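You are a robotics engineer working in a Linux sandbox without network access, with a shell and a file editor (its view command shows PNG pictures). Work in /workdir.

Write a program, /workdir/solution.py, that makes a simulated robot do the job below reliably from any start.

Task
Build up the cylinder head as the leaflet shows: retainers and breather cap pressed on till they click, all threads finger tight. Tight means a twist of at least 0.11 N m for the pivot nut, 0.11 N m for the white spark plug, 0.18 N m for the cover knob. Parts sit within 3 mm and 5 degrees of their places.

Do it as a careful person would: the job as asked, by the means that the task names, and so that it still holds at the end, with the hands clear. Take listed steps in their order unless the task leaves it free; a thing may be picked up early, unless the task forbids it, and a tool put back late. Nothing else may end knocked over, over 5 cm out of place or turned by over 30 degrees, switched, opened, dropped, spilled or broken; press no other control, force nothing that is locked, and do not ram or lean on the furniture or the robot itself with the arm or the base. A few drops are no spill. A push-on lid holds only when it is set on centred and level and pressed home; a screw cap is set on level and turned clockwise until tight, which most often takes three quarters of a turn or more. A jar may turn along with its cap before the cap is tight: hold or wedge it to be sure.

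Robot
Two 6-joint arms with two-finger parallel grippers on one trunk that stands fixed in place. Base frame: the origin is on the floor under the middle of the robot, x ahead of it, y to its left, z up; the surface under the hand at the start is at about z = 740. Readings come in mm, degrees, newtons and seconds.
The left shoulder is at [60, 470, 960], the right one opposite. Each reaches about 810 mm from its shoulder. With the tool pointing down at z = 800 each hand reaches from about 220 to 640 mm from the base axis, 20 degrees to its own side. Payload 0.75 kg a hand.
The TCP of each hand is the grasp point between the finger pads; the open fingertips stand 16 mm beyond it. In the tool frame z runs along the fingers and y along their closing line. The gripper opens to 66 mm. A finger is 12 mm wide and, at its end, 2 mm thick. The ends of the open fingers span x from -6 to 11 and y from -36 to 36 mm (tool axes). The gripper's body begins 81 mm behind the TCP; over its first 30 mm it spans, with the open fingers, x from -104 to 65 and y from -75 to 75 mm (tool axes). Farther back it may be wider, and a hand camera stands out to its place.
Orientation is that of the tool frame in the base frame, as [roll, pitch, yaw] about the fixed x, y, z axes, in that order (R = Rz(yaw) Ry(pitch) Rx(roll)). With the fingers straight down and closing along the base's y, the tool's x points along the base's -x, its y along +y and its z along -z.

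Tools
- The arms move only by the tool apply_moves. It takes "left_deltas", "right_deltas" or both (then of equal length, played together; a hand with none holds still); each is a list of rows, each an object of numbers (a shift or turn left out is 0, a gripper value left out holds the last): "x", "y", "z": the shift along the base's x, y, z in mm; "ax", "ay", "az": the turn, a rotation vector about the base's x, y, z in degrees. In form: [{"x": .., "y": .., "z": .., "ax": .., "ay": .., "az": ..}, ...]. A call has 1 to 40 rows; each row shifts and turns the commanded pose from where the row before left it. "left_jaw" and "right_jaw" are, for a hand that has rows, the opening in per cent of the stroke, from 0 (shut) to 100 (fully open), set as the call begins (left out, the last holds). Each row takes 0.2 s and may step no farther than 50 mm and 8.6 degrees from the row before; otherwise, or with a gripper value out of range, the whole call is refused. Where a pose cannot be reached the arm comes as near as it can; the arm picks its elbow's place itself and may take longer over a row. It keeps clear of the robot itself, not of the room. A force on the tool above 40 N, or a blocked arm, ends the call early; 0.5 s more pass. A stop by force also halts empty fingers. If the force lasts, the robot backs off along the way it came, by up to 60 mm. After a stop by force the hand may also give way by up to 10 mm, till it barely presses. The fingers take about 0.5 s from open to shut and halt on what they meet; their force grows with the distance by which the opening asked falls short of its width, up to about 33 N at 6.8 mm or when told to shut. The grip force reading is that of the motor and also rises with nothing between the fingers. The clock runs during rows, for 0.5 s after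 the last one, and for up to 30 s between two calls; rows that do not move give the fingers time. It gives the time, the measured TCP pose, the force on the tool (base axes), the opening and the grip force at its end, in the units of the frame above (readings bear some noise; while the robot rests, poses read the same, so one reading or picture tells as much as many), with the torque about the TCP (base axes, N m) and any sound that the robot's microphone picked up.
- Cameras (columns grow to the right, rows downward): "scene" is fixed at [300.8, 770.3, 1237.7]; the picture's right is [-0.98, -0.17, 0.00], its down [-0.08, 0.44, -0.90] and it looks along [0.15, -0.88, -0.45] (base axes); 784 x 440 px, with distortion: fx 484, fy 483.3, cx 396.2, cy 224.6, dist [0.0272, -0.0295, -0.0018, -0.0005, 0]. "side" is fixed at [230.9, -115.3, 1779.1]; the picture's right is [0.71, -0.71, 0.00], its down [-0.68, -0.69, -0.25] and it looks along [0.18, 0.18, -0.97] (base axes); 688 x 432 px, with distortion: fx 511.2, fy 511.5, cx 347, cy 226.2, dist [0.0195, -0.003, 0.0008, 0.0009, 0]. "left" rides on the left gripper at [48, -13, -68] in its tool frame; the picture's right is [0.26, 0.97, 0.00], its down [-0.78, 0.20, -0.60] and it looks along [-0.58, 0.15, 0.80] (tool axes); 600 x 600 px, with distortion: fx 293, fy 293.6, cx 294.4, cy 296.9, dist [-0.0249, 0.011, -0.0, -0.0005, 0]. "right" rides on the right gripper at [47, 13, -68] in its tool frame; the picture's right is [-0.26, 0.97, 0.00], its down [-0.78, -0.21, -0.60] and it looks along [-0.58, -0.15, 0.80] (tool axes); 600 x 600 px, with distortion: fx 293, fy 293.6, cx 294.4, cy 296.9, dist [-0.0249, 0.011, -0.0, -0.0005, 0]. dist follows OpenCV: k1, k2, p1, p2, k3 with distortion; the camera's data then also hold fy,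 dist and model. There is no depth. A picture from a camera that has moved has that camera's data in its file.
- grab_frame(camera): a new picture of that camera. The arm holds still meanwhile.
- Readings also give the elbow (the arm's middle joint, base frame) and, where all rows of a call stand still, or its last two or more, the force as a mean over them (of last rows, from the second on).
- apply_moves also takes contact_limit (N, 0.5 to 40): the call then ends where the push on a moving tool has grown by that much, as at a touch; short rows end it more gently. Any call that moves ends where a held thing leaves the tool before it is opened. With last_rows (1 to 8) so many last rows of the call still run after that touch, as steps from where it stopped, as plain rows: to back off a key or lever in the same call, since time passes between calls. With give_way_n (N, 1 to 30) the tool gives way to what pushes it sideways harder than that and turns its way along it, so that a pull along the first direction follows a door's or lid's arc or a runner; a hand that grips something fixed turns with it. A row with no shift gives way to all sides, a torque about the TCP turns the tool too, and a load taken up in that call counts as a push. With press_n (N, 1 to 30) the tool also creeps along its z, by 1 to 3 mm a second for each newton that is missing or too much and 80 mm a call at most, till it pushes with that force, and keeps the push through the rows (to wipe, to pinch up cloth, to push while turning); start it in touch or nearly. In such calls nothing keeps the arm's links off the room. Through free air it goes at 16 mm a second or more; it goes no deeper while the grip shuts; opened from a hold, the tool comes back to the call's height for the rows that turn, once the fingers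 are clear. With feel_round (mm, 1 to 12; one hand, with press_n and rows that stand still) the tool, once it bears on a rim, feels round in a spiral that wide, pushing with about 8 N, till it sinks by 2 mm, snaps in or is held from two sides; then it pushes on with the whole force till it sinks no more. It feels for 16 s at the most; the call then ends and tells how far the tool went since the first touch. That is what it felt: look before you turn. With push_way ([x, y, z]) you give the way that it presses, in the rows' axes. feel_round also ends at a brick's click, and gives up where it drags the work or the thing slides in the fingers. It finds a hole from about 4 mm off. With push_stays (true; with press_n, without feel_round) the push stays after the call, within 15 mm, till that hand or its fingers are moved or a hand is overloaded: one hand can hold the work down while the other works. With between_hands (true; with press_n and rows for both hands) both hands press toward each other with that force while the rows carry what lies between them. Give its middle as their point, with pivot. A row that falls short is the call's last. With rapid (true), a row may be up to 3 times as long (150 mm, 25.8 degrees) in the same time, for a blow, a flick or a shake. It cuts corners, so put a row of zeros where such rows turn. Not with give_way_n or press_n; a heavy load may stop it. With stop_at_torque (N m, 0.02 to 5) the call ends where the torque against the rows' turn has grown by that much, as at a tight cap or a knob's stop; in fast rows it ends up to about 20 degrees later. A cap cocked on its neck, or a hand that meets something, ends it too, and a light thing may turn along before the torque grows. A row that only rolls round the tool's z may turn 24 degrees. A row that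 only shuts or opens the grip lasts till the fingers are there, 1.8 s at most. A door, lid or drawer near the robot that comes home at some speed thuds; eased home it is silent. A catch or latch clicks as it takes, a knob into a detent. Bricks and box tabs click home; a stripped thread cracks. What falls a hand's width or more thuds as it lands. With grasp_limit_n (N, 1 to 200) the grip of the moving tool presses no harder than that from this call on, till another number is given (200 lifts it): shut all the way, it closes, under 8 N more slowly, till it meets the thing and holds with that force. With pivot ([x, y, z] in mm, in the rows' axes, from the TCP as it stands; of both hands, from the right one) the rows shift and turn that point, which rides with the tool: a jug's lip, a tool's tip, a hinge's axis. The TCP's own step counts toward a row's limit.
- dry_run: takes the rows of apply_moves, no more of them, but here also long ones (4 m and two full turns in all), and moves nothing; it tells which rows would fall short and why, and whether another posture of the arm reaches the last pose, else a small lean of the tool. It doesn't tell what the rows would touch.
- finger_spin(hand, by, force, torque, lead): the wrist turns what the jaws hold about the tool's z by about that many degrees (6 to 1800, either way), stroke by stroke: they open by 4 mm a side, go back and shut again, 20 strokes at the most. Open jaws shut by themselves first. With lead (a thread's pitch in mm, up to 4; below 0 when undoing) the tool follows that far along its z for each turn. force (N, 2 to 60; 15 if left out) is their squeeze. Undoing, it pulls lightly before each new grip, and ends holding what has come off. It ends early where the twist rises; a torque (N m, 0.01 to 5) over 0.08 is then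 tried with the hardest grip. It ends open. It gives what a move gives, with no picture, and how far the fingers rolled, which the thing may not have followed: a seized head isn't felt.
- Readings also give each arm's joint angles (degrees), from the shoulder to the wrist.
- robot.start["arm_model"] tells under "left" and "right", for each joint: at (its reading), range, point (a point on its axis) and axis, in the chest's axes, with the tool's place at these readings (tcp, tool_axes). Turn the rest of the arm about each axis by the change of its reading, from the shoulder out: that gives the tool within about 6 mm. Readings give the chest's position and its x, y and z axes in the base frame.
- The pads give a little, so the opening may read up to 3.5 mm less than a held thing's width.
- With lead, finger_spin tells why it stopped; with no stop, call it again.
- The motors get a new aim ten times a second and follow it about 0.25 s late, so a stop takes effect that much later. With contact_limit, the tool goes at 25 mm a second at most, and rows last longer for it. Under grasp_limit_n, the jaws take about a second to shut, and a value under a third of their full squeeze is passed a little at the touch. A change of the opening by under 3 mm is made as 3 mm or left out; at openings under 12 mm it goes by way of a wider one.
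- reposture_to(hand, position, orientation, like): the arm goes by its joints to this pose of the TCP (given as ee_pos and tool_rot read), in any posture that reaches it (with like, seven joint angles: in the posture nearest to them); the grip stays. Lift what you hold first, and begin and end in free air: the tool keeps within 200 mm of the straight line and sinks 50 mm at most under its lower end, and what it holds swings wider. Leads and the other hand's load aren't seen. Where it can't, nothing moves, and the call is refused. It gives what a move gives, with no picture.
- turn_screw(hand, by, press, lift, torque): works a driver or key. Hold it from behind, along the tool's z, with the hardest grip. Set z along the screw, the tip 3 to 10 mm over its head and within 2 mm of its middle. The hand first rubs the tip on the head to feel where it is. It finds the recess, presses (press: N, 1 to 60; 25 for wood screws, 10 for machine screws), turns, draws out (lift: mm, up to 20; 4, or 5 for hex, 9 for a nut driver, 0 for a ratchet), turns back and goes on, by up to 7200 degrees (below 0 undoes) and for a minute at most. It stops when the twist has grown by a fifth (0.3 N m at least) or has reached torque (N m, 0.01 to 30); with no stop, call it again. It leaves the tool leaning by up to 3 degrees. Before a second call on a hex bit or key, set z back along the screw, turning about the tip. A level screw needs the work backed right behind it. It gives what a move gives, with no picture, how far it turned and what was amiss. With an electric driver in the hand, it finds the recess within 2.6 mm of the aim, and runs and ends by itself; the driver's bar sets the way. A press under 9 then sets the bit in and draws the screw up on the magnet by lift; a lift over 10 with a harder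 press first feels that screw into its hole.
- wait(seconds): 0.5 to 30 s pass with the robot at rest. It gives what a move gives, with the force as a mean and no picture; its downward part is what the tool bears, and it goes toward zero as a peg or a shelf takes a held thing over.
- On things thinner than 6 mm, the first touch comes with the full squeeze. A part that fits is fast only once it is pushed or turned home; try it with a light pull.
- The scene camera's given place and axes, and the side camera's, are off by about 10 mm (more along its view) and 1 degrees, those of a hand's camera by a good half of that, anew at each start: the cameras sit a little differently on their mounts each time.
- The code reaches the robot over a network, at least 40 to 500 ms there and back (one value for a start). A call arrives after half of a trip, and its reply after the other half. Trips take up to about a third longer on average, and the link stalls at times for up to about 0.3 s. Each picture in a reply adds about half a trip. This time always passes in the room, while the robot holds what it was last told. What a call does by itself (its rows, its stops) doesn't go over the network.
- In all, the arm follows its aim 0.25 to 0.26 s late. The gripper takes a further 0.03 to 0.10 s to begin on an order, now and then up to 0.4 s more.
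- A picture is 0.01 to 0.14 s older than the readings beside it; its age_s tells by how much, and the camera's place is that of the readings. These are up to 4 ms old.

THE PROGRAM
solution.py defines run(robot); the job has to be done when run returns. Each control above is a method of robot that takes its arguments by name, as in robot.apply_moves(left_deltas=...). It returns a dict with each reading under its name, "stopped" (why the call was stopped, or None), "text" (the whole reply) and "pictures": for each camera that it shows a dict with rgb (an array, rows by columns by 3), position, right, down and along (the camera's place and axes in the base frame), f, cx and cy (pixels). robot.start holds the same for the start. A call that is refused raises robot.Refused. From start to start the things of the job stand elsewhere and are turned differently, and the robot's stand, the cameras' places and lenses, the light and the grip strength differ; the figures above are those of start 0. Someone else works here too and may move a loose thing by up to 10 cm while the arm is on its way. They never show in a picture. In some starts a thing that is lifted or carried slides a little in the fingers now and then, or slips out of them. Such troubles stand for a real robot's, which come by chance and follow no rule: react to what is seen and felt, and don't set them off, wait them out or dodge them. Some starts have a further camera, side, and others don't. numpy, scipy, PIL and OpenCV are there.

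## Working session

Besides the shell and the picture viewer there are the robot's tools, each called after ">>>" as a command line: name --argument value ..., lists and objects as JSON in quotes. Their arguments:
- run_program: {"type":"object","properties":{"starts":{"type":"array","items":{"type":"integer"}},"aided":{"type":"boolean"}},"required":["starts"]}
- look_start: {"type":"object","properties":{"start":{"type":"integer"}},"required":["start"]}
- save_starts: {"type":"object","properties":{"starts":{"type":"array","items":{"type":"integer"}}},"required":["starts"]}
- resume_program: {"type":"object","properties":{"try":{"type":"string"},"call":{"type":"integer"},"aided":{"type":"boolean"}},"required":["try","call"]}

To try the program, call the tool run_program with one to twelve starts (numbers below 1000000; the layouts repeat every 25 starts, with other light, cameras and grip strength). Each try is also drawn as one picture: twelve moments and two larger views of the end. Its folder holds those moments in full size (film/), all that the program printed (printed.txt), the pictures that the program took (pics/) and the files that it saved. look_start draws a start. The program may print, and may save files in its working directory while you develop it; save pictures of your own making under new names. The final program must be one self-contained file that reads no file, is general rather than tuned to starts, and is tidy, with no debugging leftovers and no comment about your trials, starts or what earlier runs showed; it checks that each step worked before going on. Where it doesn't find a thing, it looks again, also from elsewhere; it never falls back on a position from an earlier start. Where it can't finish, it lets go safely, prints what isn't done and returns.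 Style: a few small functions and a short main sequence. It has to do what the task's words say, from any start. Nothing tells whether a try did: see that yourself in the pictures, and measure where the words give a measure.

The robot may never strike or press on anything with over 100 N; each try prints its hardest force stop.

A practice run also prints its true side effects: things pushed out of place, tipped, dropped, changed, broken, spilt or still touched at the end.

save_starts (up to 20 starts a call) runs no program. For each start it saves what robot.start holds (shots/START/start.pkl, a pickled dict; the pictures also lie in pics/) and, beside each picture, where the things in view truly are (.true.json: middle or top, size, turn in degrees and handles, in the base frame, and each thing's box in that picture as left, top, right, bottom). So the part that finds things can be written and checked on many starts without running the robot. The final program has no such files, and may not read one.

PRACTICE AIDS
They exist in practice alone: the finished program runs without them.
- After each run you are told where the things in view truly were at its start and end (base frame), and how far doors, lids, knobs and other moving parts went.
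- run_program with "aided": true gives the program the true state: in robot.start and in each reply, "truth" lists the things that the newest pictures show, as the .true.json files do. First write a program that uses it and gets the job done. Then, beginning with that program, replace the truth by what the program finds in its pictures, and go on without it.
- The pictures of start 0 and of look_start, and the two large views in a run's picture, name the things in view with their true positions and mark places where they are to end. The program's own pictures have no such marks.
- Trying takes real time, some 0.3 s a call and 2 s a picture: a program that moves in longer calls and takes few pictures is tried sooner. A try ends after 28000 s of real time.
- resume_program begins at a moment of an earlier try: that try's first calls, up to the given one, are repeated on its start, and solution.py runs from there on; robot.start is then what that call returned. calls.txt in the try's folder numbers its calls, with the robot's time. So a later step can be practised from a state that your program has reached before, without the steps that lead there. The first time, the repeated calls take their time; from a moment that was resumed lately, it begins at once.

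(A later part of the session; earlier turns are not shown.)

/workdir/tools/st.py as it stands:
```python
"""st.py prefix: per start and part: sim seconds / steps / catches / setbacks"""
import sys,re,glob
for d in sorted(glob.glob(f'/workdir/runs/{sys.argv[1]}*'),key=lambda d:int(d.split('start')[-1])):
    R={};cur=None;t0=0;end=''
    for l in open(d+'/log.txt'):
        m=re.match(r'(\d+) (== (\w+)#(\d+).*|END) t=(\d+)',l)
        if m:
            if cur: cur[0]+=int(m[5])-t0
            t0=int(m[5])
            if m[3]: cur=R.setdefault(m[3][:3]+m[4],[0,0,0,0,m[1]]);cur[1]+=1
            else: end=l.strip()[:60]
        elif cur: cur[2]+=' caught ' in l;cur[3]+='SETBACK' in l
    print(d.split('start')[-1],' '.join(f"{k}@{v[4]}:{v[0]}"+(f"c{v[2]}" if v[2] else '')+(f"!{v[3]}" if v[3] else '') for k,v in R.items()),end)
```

```bash
cd /workdir; python3 tools/st.py 029
```

```text
152 spr0@59:58 spr1@86:31 ret2@115:56 ret3@152:61 rod4@193:46 rod5@232:97c1 arm6@319:61 arm7@361:48 nut8@395:195 nut9@470:193 plu10@549:148 gas11@618:198c7!4 cov12@818:50 kno13@852:215 cap14@941:101 1014 END t=1686 real=4591 not done: []
154 spr0@61:57 spr1@89:26 ret2@113:67 ret3@156:99!3 rod4@220:366!7 rod5@395:53 arm6@439:54 arm7@472:54 nut8@508:191 nut9@596:220 plu10@686:211!1 gas11@815:142!1 cov12@898:74c3 kno13@991:243!1 cap14@1112:338!15 1398 END t=2326 real=5413 not done: ['cap']
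155 spr0@24:56 spr1@50:29 ret2@77:59 ret3@115:56 rod4@155:46 rod5@196:54 arm6@236:103c2 arm7@313:59 nut8@357:175 nut9@432:209 plu10@530:220!1 gas11@624:51 cov12@666:52 kno13@707:348c7!1 cap14@967:130!4 1044 END t=1691 real=4343 not done: []
159 spr0@24:65 spr1@57:43 ret2@92:119c4 ret3@203:68 rod4@248:61c1 rod5@303:71c1 arm6@370:83 arm7@424:77 nut8@470:254 nut9@574:329!2 plu10@744:168 gas11@833:216c1!2 cov12@975:50 kno13@1020:273 cap14@1142:77 1192 END t=2002 real=5039 not done: []
160 spr0@24:63!1 spr1@52:52 ret2@91:81 ret3@144:69 rod4@183:54 rod5@220:117c4 arm6@335:51 arm7@363:97c1 nut8@429:307 nut9@543:233 plu10@649:229 gas11@724:87c1 cov12@803:52 kno13@840:597!3 cap14@1149:74 1195 END t=2214 real=5127 not done: []
161 spr0@24:63 spr1@48:41 ret2@74:79 ret3@115:192c1!2 rod4@205:66 rod5@249:241c4 arm6@431:69 arm7@464:135!1 nut8@520:538c8!2 nut9@850:200 plu10@924:155 gas11@989:60 cov12@1028:57 kno13@1059:237 cap14@1144:183c1!2 1258 END t=2368 real=5914 not done: []
163 spr0@24:61 spr1@49:33 ret2@73:93c2 ret3@151:66 rod4@196:59c1 rod5@252:57 arm6@291:58 arm7@327:61 nut8@369:257c1 nut9@504:387!2 plu10@656:250!2 gas11@788:62 cov12@838:94 kno13@904:301 cap14@1049:604c28!10 
165 spr0@64:70 spr1@100:44 ret2@135:225c12!1 ret3@351:89c2 rod4@423:79c3 rod5@503:57 arm6@545:56 arm7@577:97c1 nut8@648:211!1 nut9@726:231c1!2 plu10@854:147 gas11@918:201!1 cov12@1012:83c1 kno13@1076:255 cap14@1170:180 1298 END t=2184 real=5397 not done: []
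168 spr0@24:76c1 spr1@68:43 ret2@103:238c7!2 ret3@340:118 rod4@415:48 rod5@457:58 arm6@512:62 arm7@563:94 nut8@618:280 nut9@727:495!10 plu10@964:142 gas11@1039:128!1 cov12@1119:44 kno13@1158:477!3 cap14@1387:240!7 
171 spr0@24:54 spr1@49:67 ret2@95:403!15 ret3@379:59 rod4@423:61c2 rod5@491:56 arm6@534:132c3!1 arm7@627:106!1 nut8@684:180 nut9@764:165 plu10@840:138 gas11@904:86!1 cov12@957:54 kno13@997:207 cap14@1098:77 1151 END t=1887 real=4671 not done: ['retainer']
```

```bash
cd /workdir; cat src/job.py
```

```text
from plan import *

# ---------------------------------------------------------------- the job

SURVEY = [(x, side * y, 0) for side in (1, -1) for x, y in ((-100, 90), (-100, 290), (110, 290), (125, 110))] + [(135, 0, 0)]
PECKS = np.vstack([np.zeros((3, 3)), ring(1.1, 0, sides=4)])
FINGER_EDGE = np.array([8.4, 0, 15])
GRIP_PLAY = np.array([1, 0.3, 1, 0.8, 2.5, 1.5])      # mm and degrees; y is along the closing line, z is up
GRIP_SLIP = np.array([2, 0.6, 5, 4, 12, 7])
ROCKER_PLAY = (0.4, 0.4, 0.4, 0.7, 0.7, 3)
EMPTY = 2.5     # mm between the fingers
TIGHT = 0.2     # N m
PATIENCE = 14   # setbacks with one part


class Team:
    """Both arms, of which one works while the other watches or is parked, and what they know of the scene."""

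    def __init__(self, robot):
        self.arms = [Arm(robot, side) for side in ("left", "right")]
        self.robot, self.active, self.scene = robot, self.arms[0], None
        self.chance, self.tally = np.random.default_rng(0), Counter()

    def set_out(self):
        pictures = self.robot.start["pictures"]
        for attempt in range(3):
            work = find_board([Picture(data) for data in pictures.values()])
            if work is not None:
                self.scene = Scene()
                self.scene.place_deck(*[apply(inv(work), arm.shoulder) for arm in self.arms])
                for arm, mate in (self.arms, self.arms[::-1]):
                    arm.set_out(work, self.scene, mate)
                for arm in self.arms:
                    arm.look(fit_fingers=True)
                return
            for arm in self.arms:
                arm.call("apply_moves", **{arm.side + "_deltas": [{"y": 30 * np.sign(arm.shoulder[1]), "z": 20}] * 2})
            pictures = {name: self.robot.grab_frame(camera=name)["pictures"][name] for name in pictures}
        raise Setback("the board is not to be seen")

    def use(self, arm):
        if not arm.mate.parked:
            arm.mate.park()
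        arm.wake()
        self.active = arm
        return arm

    def stand_clear(self):
        for arm in (self.active, self.active.mate):
            with suppress(Setback):
                if not arm.parked:
                    arm.park()

    def vary(self, amount):
        """Give the arms other preferences, so that a new attempt goes another way."""
        for arm in self.arms:
            arm.whim = amount * self.chance.normal(size=6) / 60

    def view(self, points, distance=270, sides=[None]):
        """Pictures of each point from each side."""
        found = [vantage(self.arms, self.scene, np.array(point, float), distance, side) for point in points for side in sides]
        pictures = []
        for arm, tool in sorted(found, key=lambda station: station[0] is not self.active):
            with suppress(Setback):
                if arm:
                    self.use(arm).travel(arm.joints(tool), jaw=STROKE)
                    pictures.append(arm.look(fit_fingers=True))
        return [picture for picture in pictures if picture.share >= 0.5]

    def circle(self, point, distance):
        """Three slanting views of a point."""
        return self.view([point], distance, ring(0.8, 1, sides=3) @ turn(self.chance.uniform(0, 120) * Z))


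def survey(team):
    pictures = team.view(SURVEY)
    team.scene.place_deck(*[arm.cal.base()[:3, 3] for arm in team.arms])
    team.scene.place_leaflet(pictures)
    team.scene.locate([part for part in team.scene.parts if not part.perched and not part.sure], pictures)
    note("survey", team)  # dev


def search(team, part):
    """Look at its seat or holder if it was lost there, round where it was last seen, and then everywhere."""
    middle = part.last_seen
    for perch in [part.seat(), part.holder] * (middle is not None):
        if perch is not None and norm((middle - perch[:3, 3])[:2]) < 25 and (pictures := team.circle(apply(perch, part.kind.middle), 170)):
            inspect(team.scene, part, perch, pictures)
    if middle is not None and part.pose is None:
        part.last_seen = middle
        team.scene.relocate(part, team.circle(np.r_[middle[:2], floor_height(middle)], 190), 150)
        part.sure = part.pose is not None and norm((part.middle() - middle)[:2]) < 60
        note("search", team, part)  # dev
    if part.pose is None:
        part.last_seen = None
        survey(team)
    if part.pose is None:
        raise Setback("the " + part.kind.name + " is not to be seen")


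def close_in(team, part):
    """Bring a hand over the part, see it from close by, and settle how to take it."""
    scene = team.scene
    for _ in range(4):
        plan = choose(team.arms, scene, part)
        note("plan", part, plan)  # dev
        arm, tool = plan.arm, plan.start @ plan.grasp.tool
        hover = lifted(tool, HOVER, away(tool))
        wide = cramp(scene.relief(), hover[None], STROKE)[0] < 2.5
        team.use(arm).travel(arm.joints(hover), jaw=STROKE if wide else plan.grasp.gap)
        if not scene.confirm(part, arm.look(part)):
            raise Setback("the " + part.kind.name + " does not lie as was thought")
        note("confirm", part)  # dev
        start = part.kind.nearest(part.pose, plan.start)
        now = start @ plan.grasp.tool
        way = inv(tool) @ now
        if norm(way[:3, 3]) < 12 and norm(turn_vector(way)) < 15 and cheapest(arm, scene.relief(), now[None], plan.grasp.gap)[0] < plan.cost + 8:
            return plan._replace(start=start)
    raise Setback("it is unclear how the " + part.kind.name + " lies")


def gauge(arm, afresh=False):
    """Look at how the held part sits in the fingers; gives the share of its edges that were found."""
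    if arm.gap < EMPTY:
        raise Setback("the " + arm.held.kind.name + " has left the fingers")
    pictures, up, across = arm.looks(arm.held), away(arm.tool), arm.tool[:3, 1]
    axes, afresh = pose(apply(arm.tool, PAD), np.c_[np.cross(across, up), across, up]), afresh or len(pictures) > 1
    usual = min(arm.share, 0.7) if arm.held.kind.coiled else arm.share
    frame, share, slid = track(arm.held.kind, arm.tool @ arm.grasp, pictures, GRIP_PLAY * (1 if afresh else 0.4), GRIP_SLIP, usual, axes)
    arm.hold = inv(arm.tool) @ frame
    if afresh or slid:
        arm.grasp, arm.share = arm.hold, share
    note("gauge", arm, share, slid, len(pictures))  # dev
    return share


def descend(arm, part, grasp):
    """Steer the open fingers down round the part, and up again where they land on it; gives the pose that they aim at."""
    tool, height = part.pose @ grasp.tool, 18
    arm.move(arm.line(lifted(tool, height, away(tool))), jaw=grasp.gap)
    for patience in np.linspace(0.8, 2.2, 8):
        part.pose, share = refit(part.kind, part.pose, [arm.look(part)], (1.5, 1.5, 0.1, 1, 1, 3))
        tool = part.pose @ grasp.tool
        miss = apply(lifted(tool, height, away(tool)) - arm.tool, PAD)
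        note("near", part, share, miss)  # dev
        if share < 0.3:
            raise Setback("the " + part.kind.name + " is not under the hand")
        if not height and max(norm(miss[:2]) / 1.6, abs(miss[2]) / 1.3) < patience:
            return tool
        astray = norm(miss[:2]) > max(patience, 1) * (grasp.gap - grasp.width) / 4
        height = astray * (height or 10 * (miss[2] < -3))
        arm.move([arm.steer(lifted(tool, height, away(tool)))])
    raise Setback("the fingers do not get round the " + part.kind.name)


def take(part, plan):
    arm, grasp, part.pose = plan.arm, plan.grasp, plan.start
    tool = descend(arm, part, grasp)
    arm.grip(0)
    if not max(grasp.width - 4.5, EMPTY) < arm.gap < span(part.kind, grasp.hold[None], 2)[0] - 1:
        part.sure = False
        raise Setback("the fingers did not close on the " + part.kind.name)
    arm.grasp = arm.hold = pose((inv(arm.tool) @ tool)[:3, 3] * (1, 0, 1)) @ inv(grasp.hold)
    arm.held, arm.share, arm.ends, arm.tries, arm.clicks = part, 0.75, plan.ends, 1, 0
    clearance, part.perched, part.sure = max(40, part.kind.clear * part.perched), False, False
    arm.rise(clearance)
    if gauge(arm, afresh=True) < 0.35:
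        raise Setback("the " + part.kind.name + " does not show in the fingers")
    arm.tries = 0


def best_end(arm, ends):
    """Where to let the part go, as it now sits in the fingers."""
    _, k = giving(arm, arm.scene.relief(arm.held), ends, inv(arm.hold), arm.gap)
    if k is None:
        raise Setback("the " + arm.held.kind.name + " can't be put there as it is held")
    return ends.poses[k]


def align(arm, target, within):
    """Steer the held part to a pose, or to a little over it, under the cameras' eyes; but not down against what stops it."""
    for n, patience in enumerate(np.linspace(1, 1.5, 6)):
        above = (arm.load - target)[2, 3]
        aim = lifted(target, above * (-2 < above < (4.5 if n < 2 else 99)))
        shift, spin = (aim - arm.load)[:3, 3], turn_vector(aim @ inv(arm.load))
        if max(norm(shift) / within, norm(spin / (1.6, 1.6, 1 if arm.held.kind is GASKET else 2))) < patience:
            return
        arm.reach(aim @ inv(arm.hold), arm.hold[:3, 3], 3)
        gauge(arm)


def lower(arm, rest, height, force=0, inside=False):
    """Go down till the held part is that high over its rest, steering its tip, or the fingers once that is inside; gives the height reached."""
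    kind = arm.held.kind
    shift = np.r_[(rest - arm.load)[:2, 3], kind.lowest(rest) + height - kind.lowest(arm.load)]
    tool, spot = (lifted(rest, height) @ inv(arm.hold), PAD) if inside else (pose(shift) @ arm.tool, arm.hold[:3, 3])
    arm.reach(tool, spot, 2, pace=0.3, push=arm.lean_on(-force * Z, spot), learn=0)
    gauge(arm)
    note("lower", height, force, kind.lowest(arm.load) - kind.lowest(rest))  # dev
    return kind.lowest(arm.load) - kind.lowest(rest)


def let_go(arm, opening):
    arm.relax()
    arm.held.pose = arm.load
    arm.grip(max(arm.gap + opening, 13))
    arm.held = None
    arm.rise(45)


def set_aside(arm, ends):
    part, end = arm.held, best_end(arm, ends)
    arm.travel(arm.joints(lifted(end, 45) @ inv(arm.hold)))
    gauge(arm)
    align(arm, lifted(end, 8), 4)
    lower(arm, end, -1)
    let_go(arm, 14)
    part.pose, part.detours = settled(part.kind, part.pose), part.detours + 1
    note("aside", part)  # dev


def bites(arm):
    """Give the held nut a short turn under a light push; tells whether it then stands a pull."""
    arm.relax()
    push, path = arm.lean_on(-4 * Z, PAD), arm.through([about(arm.load[:3, 3], -degrees * Z) @ arm.tool for degrees in (15, 30, 45)])
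    arm.move(path + push, learn=0)
    arm.relax()
    before = arm.tool
    arm.move([arm.q], pace=0.5, push=arm.lean_on(7 * Z, PAD), learn=0)
    note("bites", arm, apply(arm.tool - before, PAD))  # dev
    return apply(arm.tool - before, PAD)[2] < 2.5


def enters(arm, rest, enough):
    """Lower the held part in stages, pushing a little where it sticks; tells whether it has entered and come that near to its rest."""
    kind, force, before = arm.held.kind, 0, np.inf
    mouth = max(kind.ledge - kind.loose - 1.5, 1.2)
    height = lower(arm, rest, max(mouth - 3, -1.5))
    if kind is NUT:
        return norm((arm.load - rest)[:2, 3]) < 2 and bites(arm)
    while height > 1.2 and arm.clicks < 1 and angle(arm.load[:3, 2], rest[:3, 2]) < 15:
        stuck = height > min(before - 1.5, mouth)
        force += 2.5 * stuck
        if force > 8 or (norm((arm.load - rest)[:2, 3]) > 1.2 if height > mouth else stuck and height < 0.7 * kind.drop):
            break
        before, height = height, lower(arm, rest, height - 1 if height > mouth else max(height - 18, 0), force, height <= mouth)
    return arm.clicks > 0 or (height < min(mouth, enough) and norm((arm.load - rest)[:2, 3]) < 3 + 3 * kind.slender)


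def watch(arm, rest):
    """Have the idle arm watch the other's load go in, where it can; coils show too poorly from the side."""
    arm.mate.held.pose = arm.mate.load
    tool = None if arm.mate.held.kind.coiled else outlook(arm, rest)
    note("watch", arm, tool, rest)  # dev
    if tool is not None:
        arm.wake()
        arm.travel(arm.joints(tool), jaw=STROKE)


def insert(arm):
    """Bring the held part into its place; where it catches, lift it and try again, at last a little to one side."""
    kind, ends = arm.held.kind, arm.ends
    rest, entry = best_end(arm, ends), kind.ledge - kind.loose + 3.5
    arm.travel(arm.joints(lifted(rest, ends.lift) @ inv(arm.hold)))
    watch(arm.mate, rest)
    arm.share = 1
    gauge(arm)
    if kind.clear > kind.ledge + 5:
        align(arm, lifted(rest, kind.clear - kind.loose), 1.8)
    for n, peck in enumerate(PECKS):
        align(arm, pose(peck) @ lifted(rest, entry), 0.7)
        if enters(arm, pose(peck) @ rest, 15 if kind.drop > 4 or n > 1 else 3.5):
            if kind is GASKET:      # hook its far side on the lip, so that the near one clears it
                arm.reach(lifted(rest @ pose(6 * X), -3.2) @ inv(arm.hold), pace=0.3, learn=0)
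                note("hook", arm, arm.load[:3, 3])  # dev
            return
        note("caught", arm, arm.load[:3, 3])  # dev
        arm.rise(max(entry + 2 - (arm.load - rest)[2, 3], 1))
        gauge(arm, afresh=True)
    raise Setback("the " + kind.name + " does not go in")


def inspect(scene, part, expected, pictures):
    """See whether a part that was let go sits where it should."""
    kind = part.kind
    for picture in pictures:
        scene.screen(picture, part)
    frame, share, _ = track(kind, expected, pictures, (0.5, 0.5, 2, 1.5, 1.5, 2), (4, 4, 8, 8, 8, 10), 1)
    way = frame - kind.nearest(part.seat(), frame)
    off = norm(apply(way, min(kind.ledge, 2 * kind.middle[2]) * Z)[:2])
    square = off < 4 if kind.turns > 2 else off < 2.6 and norm(way[:2, 0]) < 0.07
    part.pose, part.perched, part.placed = frame, True, square and np.abs(apply(way, kind.hull)[:, 2]).max() < kind.drop
    note("inspect", part, share)  # dev
    if not any(scene.shows(part, picture, frame, share) for picture in pictures):
        part.lose()
    if part.placed and kind.turns > 2:
        part.pose = pose(part.seat()[:3, 3] + way[2, 3] * Z * bool(kind.click), turn(bearing(frame[:, 0]) * Z))
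    part.done = part.placed and not kind.thread and not kind.click
    if part.placed and kind is COVER:
        scene.take_in(part)


def leave(team, arm):
    """Let the held part go in its place, and check on it; from several sides if it seems to sit wrong."""
    part, expected = arm.held, pose(arm.held.seat()[:3, 3], turn(bearing(arm.load[:, 0]) * Z))
    let_go(arm, 6)
    if part.kind.click and arm.clicks > 0:
        return part.click_in()
    inspect(team.scene, part, expected, arm.looks(part))
    if part.pose is not None and not part.placed and (pictures := team.circle(part.middle(), 170)):
        inspect(team.scene, part, expected, pictures)
    if not part.placed:
        raise Setback("the " + part.kind.name + " does not sit right")


def regain(team, arm):
    """After a setback, see what has become of the held part; tells whether it is still to be carried."""
    part = arm.held
    arm.grip(0)
    part.pose = arm.load
    way = (part.pose - part.seat())[:3, 3]
    if arm.gap < EMPTY:
        arm.held = None
        part.lose()
    elif norm(way) < 3:
        leave(team, arm)
    else:
        if norm(way[:2]) < 15:
            arm.rise(max(part.kind.clear + 5 - way[2], 1))
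        arm.share = 1
        gauge(arm, afresh=True)
    return arm.held is not None


def deliver(team, part):
    """Bring the held part to where it is meant to go; if that fails time and again, set it down on the board."""
    arm = team.active
    arm.tries += 1
    if arm.tries > 1 and not regain(team, arm):
        return
    team.use(arm)
    if arm.tries > 2 + (part.kind is ROD):
        set_aside(arm, plain_ends(arm, team.scene) if arm.tries > 4 else aside_ends([arm], team.scene, part))
    elif arm.ends.final:
        insert(arm)
        leave(team, arm)
    else:
        set_aside(arm, arm.ends)


def guide(arm, tool, point, within):
    """Steer a point of the empty hand to its place under the camera's eye."""
    for patience in np.linspace(1, 1.5, 5):
        arm.look()
        miss = apply(tool - arm.tool, point)
        if max(norm(miss[:2]) / within, abs(miss[2]) / 2) < patience:
            return
        arm.move([arm.steer(tool, point, 1.5)])


def straddle(team, arm, tool, gap, within=1.6):
    """Bring the open fingers down to a pose."""
    team.use(arm).travel(arm.joints(lifted(tool, 40)), jaw=gap)
    guide(arm, lifted(tool, 16), PAD, 2)
    guide(arm, tool, PAD, within)


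def shove(team, gasket):
    """A gasket that has caught on the lip overhangs on its low side; push that in with the shut fingers."""
    way = turn(90 * round(bearing(gasket.pose[:, 2]) / 90) * Z) @ X
    spots = [gasket.goal[:3, 3] + 60 * way + aside * np.cross(Z, way) + 1.5 * Z for aside in (0, 26, -26)]
    tools = np.vstack([leaning(spun(pose(spot), 12), lean) for spot in spots for lean in range(-36, 37, 12)])
    arm, tool = approach(team.arms, team.scene.relief(), tools, 0, np.repeat((0, 4, 4), len(tools) // 3))
    if arm is None:
        raise Setback("no hand can push the gasket")
    straddle(team, arm, tool, 0)
    tips = apply(tool, finger_points(0)[:16])
    stride = (tips @ way).min() - (apply(gasket.goal, GASKET.hull) @ way).max()
    arm.reach(pose(-(stride + 3) * way) @ tool, pace=0.15, learn=0)
    note("shove", arm, way, stride)  # dev
    arm.reach(tool, learn=0)
    arm.rise(45)
    gasket.lose()


def press(team, part):
    """Push on the middle of the part with the fingers' edge, harder and harder till it clicks."""
    height, gap = part.kind.click
    tools = np.vstack([leaning(spun(lifted(part.pose, height)), lean, FINGER_EDGE) for lean in range(9, 50, 8)])
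    arm, tool = approach(team.arms, team.scene.relief(part), tools, gap)
    if arm is None:
        raise Setback("no hand can press the " + part.kind.name)
    team.use(arm).travel(arm.joints(lifted(tool, 40)), jaw=gap)
    guide(arm, lifted(tool, 4), FINGER_EDGE, 0.8)
    arm.move([arm.steer(tool, FINGER_EDGE)], push=arm.lean_on(-2 * Z, FINGER_EDGE), learn=0)
    touch, start, clicks = arm.q, arm.tool, arm.clicks
    for force in (12, 17, 22, 27, 31):
        drift = (apply(arm.tool - start, FINGER_EDGE) * (1, 1, 0)).clip(-2, 2)
        arm.move([touch], pace=0.3, push=arm.lean_on(-force * Z - drift, FINGER_EDGE), learn=0)
        note("press", arm, force)  # dev
        if arm.clicks > clicks:
            part.click_in()
            break
    arm.relax()
    arm.rise(40)
    if not part.done:
        raise Setback("the " + part.kind.name + " does not click")


def twist(arm, tools, gap, pace):
    """One stroke with the fingers shut and back with them open; tells in which of its steps the torque stopped it, if in any."""
    path, stop = arm.through(tools), None
    try:
        arm.move(path[1:], pace, pause=3, rest=0, jaw=0, learn=0, stop_at_torque=TIGHT)
    except Setback as setback:
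        if "torque" not in str(setback):
            raise
        stop = np.abs(path - arm.q).sum(1).argmin()
    note("twist", arm, stop)  # dev
    if arm.gap < 8:
        raise Setback("the fingers have slid off")
    back = path[stop::-1]
    if angle(tools[0][:3, 2], -Z) > 3 and len(back) > 1:    # a leaning hand dips on its way
        back = [*arm.through(lifted(tools[stop::-1], 12)), path[0]]
    arm.move(back, 2.5, pause=3, jaw=gap, learn=0.2)
    return stop


def straighten(team, rocker):
    """Square a rocker arm up by shutting the fingers on one of its ends."""
    tools = np.array([leaning(rocker.goal @ grip.frame, lean) for grip in ROCKER.grips[4:] for lean in range(-45, 46, 9)])
    arm, tool = approach(team.arms, team.scene.relief(rocker), tools, 23)
    if arm:
        straddle(team, arm, tool, 23, 0.5)
        arm.grip(0)
        arm.grip(23)
        arm.rise(40)
        rocker.pose, share = refit(ROCKER, rocker.goal, [arm.look(rocker)], ROCKER_PLAY)
        note("straight", rocker, bearing(rocker.pose[:, 0]), share)  # dev


def has_crept(rocker, nut):
    """Whether a rocker has turned along with its nut, which is about to clamp it."""
    return rocker and not nut.snug and 0.2 < (nut.pose - nut.goal)[2, 3] < 2.2 and abs(bearing(rocker.pose[:, 0]) - 0.5) > 2.8


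def run_down(arm, part, tools, gap, rocker):
    """Turn the part stroke by stroke, slowly near the end; tells whether the torque has stopped two strokes running."""
    step = part.kind.thread[0] * (len(tools) - 1) / 24
    for _ in range(int(((part.pose - part.goal)[2, 3] + 3) / step) + 3):
        left, snug = (part.pose - part.goal)[2, 3], part.snug
        stop = twist(arm, lifted(part.pose, -min(step, left)) @ tools, gap, 1 if snug or left < 1 else 2.5)
        part.snug = stop is not None
        part.pose = lifted(part.pose, -min(step * (stop / len(tools) if part.snug else 1), left))
        if snug and part.snug and stop < 6:
            with suppress(Setback):
                arm.move(arm.through(part.pose @ tools[1:4]), pause=3, jaw=0, learn=0)    # a stop springs back a little
            note("snug", arm, part)  # dev
            return True
        arm.cal.loosen(0.3)
        picture = arm.look(rocker)
        if rocker:
            frame, share = refit(ROCKER, rocker.pose, [picture], ROCKER_PLAY)
            rocker.pose = frame if share > 0.55 else rocker.pose
            note("rocker", rocker, bearing(frame[:, 0]), share)  # dev
            if share > 0.55 and has_crept(rocker, part):
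                break
    return False


def tighten(team, part):
    """Turn the part down its thread till it is tight, and see that it has come down."""
    kind, scene = part.kind, team.scene
    (arm, tools), gap = stroke(team.arms, scene, part), 1.16 * kind.thread[2] + 7
    rocker = scene.parts[scene.parts.index(part) - 2] if kind is NUT else None
    note("stroke", arm, part, tools)  # dev
    straddle(team, arm, part.pose @ tools[0], gap)
    tight = run_down(arm, part, tools, gap, rocker)
    arm.grip(gap)
    arm.rise(40)
    if has_crept(rocker, part):
        return straighten(team, rocker)
    frame, share = refit(kind, part.pose, [arm.look(part)], (0.3, 0.3, 2.5, 0.5, 0.5, 20))
    height = (frame - part.goal)[2, 3]
    part.done = tight and height < 2.5
    note("tight", arm, part, frame, share)  # dev
    if height >= 2.5:
        part.pose, part.placed, part.snug = frame, height < 0.8 * kind.loose, False
    if not part.done:
        raise Setback("the " + kind.name + " is not tight yet")


def draw_board(team, arm, shift):
    """Take hold of the head and slide the board over the table."""
    _, tool, width, tight = handle(arm, team.scene, shift)
    straddle(team, arm, tool, width + 14)
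    arm.grip(0)
    start, base, push = arm.tool, arm.cal.base(), np.zeros(6)
    count = int(norm(shift) / 25) + 1
    with suppress(Setback):
        for q in arm.through([pose(shift * min(k / count, 1)) @ start for k in range(1, count + 5)]):
            arm.move([q], pace=0.25, push=push, learn=0)
            push = (push + 0.6 * (q - arm.q)).clip(-2.5, 2.5)
            note("draw", arm, apply(arm.tool - start, PAD))  # dev
            if arm.gap < 3 or (apply(arm.tool - start, PAD) - shift) @ unit(shift) > -4:
                break
    arm.relax()
    arm.cal.follow(pose(apply(arm.tool - start, PAD) * (1, 1, 0) * (arm.gap > 3)))
    arm.cal.loosen(6)
    arm.grip(width + 14)
    arm.rise(45)
    arm.look()
    motion = base @ inv(arm.cal.base())
    note("drawn", motion[:3, 3], bearing(motion[:, 0]))  # dev
    team.scene.follow(motion)
    arm.mate.cal.follow(motion)
    if tight:
        tight.done = False
    if motion[:3, 3] @ unit(shift) < 5:
        raise Setback("the board does not come along")
    survey(team)


def make_room(team, parts):
    """Move the board where one of these parts is out of easy reach, and back once no such part is left; tells whether it did."""
    scene = team.scene
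    lying = [part for part in scene.parts if part.pose is not None and not part.perched]
    costs = {part: hardship(team.arms, scene, part) for part in parts if part in lying}
    cause = next((part for part, cost in costs.items() if cost > AWKWARD), None)
    for part, cost in costs.items():
        part.awkward |= cause is not None and cost > AWKWARD / 2
    waiting = sorted((part for part in lying if part.awkward), key=lambda part: part is not cause)
    if team.tally[cause] >= 3 or (cause is None and (waiting or norm(scene.home[:2, 3]) < ASTRAY)):
        return False
    arm, shift = best_draw(team.arms, scene, waiting)
    note("room", [round(cost) for cost in costs.values()], arm and arm.side, shift)  # dev
    if arm:
        team.tally[cause] += 1
        draw_board(team, arm, shift)
    return arm is not None


def recover(arm):
    """Stop pressing, and let go of anything that the hand isn't carrying."""
    arm.bias = np.zeros(6)
    with suppress(Setback):
        arm.relax()
        if not arm.held and arm.reply[arm.side + "_gripper_force"] > 5:
            arm.grip(arm.gap + 8)
        arm.anchor()
    arm.cal.loosen(3)


def fetch(team, part):
    """Take a part up, unless it only needs a push."""
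    caught = part.kind is GASKET and part.perched and norm((part.pose - part.goal)[:3, 3]) < 12
    team.tally[GASKET] += caught
    try:
        if caught and team.tally[GASKET] % 4:
            shove(team, part)
        else:
            take(part, close_in(team, part))
    except Setback:
        if part.perched:    # the fingers may have moved it
            part.lose()
        raise


def advance(team, part):
    """Take the next step with a part, from whatever state it is in."""
    if team.active.held:
        deliver(team, part)
    elif part.pose is None:
        search(team, part)
    elif make_room(team, [part]):
        return
    elif not part.placed:
        fetch(team, part)
    elif part.kind.click:
        press(team, part)
    else:
        tighten(team, part)


def build(team):
    """Work through the parts in their order. One that is in its place but won't go home is left so; one that isn't ends the work."""
    steps, setbacks = Counter(), Counter()
    while True:
        part = next((part for part in team.scene.parts if not part.done and not (part.placed and setbacks[part] > PATIENCE)), None)
        spent = setbacks[part] - PATIENCE - 5 * bool(team.active.held)
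        if part is None or spent > 0 or steps[part] > 4 * PATIENCE:
            return
        note("step", team, part)  # dev
        steps[part] += 1
        try:
            advance(team, part)
        except (Setback, ValueError, RuntimeError) as setback:
            print(f"{part.kind.name}: {setback}")
            note("setback", team, part, setback)  # dev
            setbacks[part] += 1
            recover(team.active)
        team.vary(setbacks[part] > 1 and not part.done)


def run(robot):
    team = Team(robot)
    try:
        team.set_out()
        survey(team)
        with suppress(Setback):
            make_room(team, team.scene.parts)
        build(team)
        team.stand_clear()
    except Setback as setback:
        print(setback)
    left = [part.kind.name for part in (team.scene.parts if team.scene else parts_list()) if not part.done]
    print("Not done: " + ", ".join(left) if left else "The head is built up.")
```

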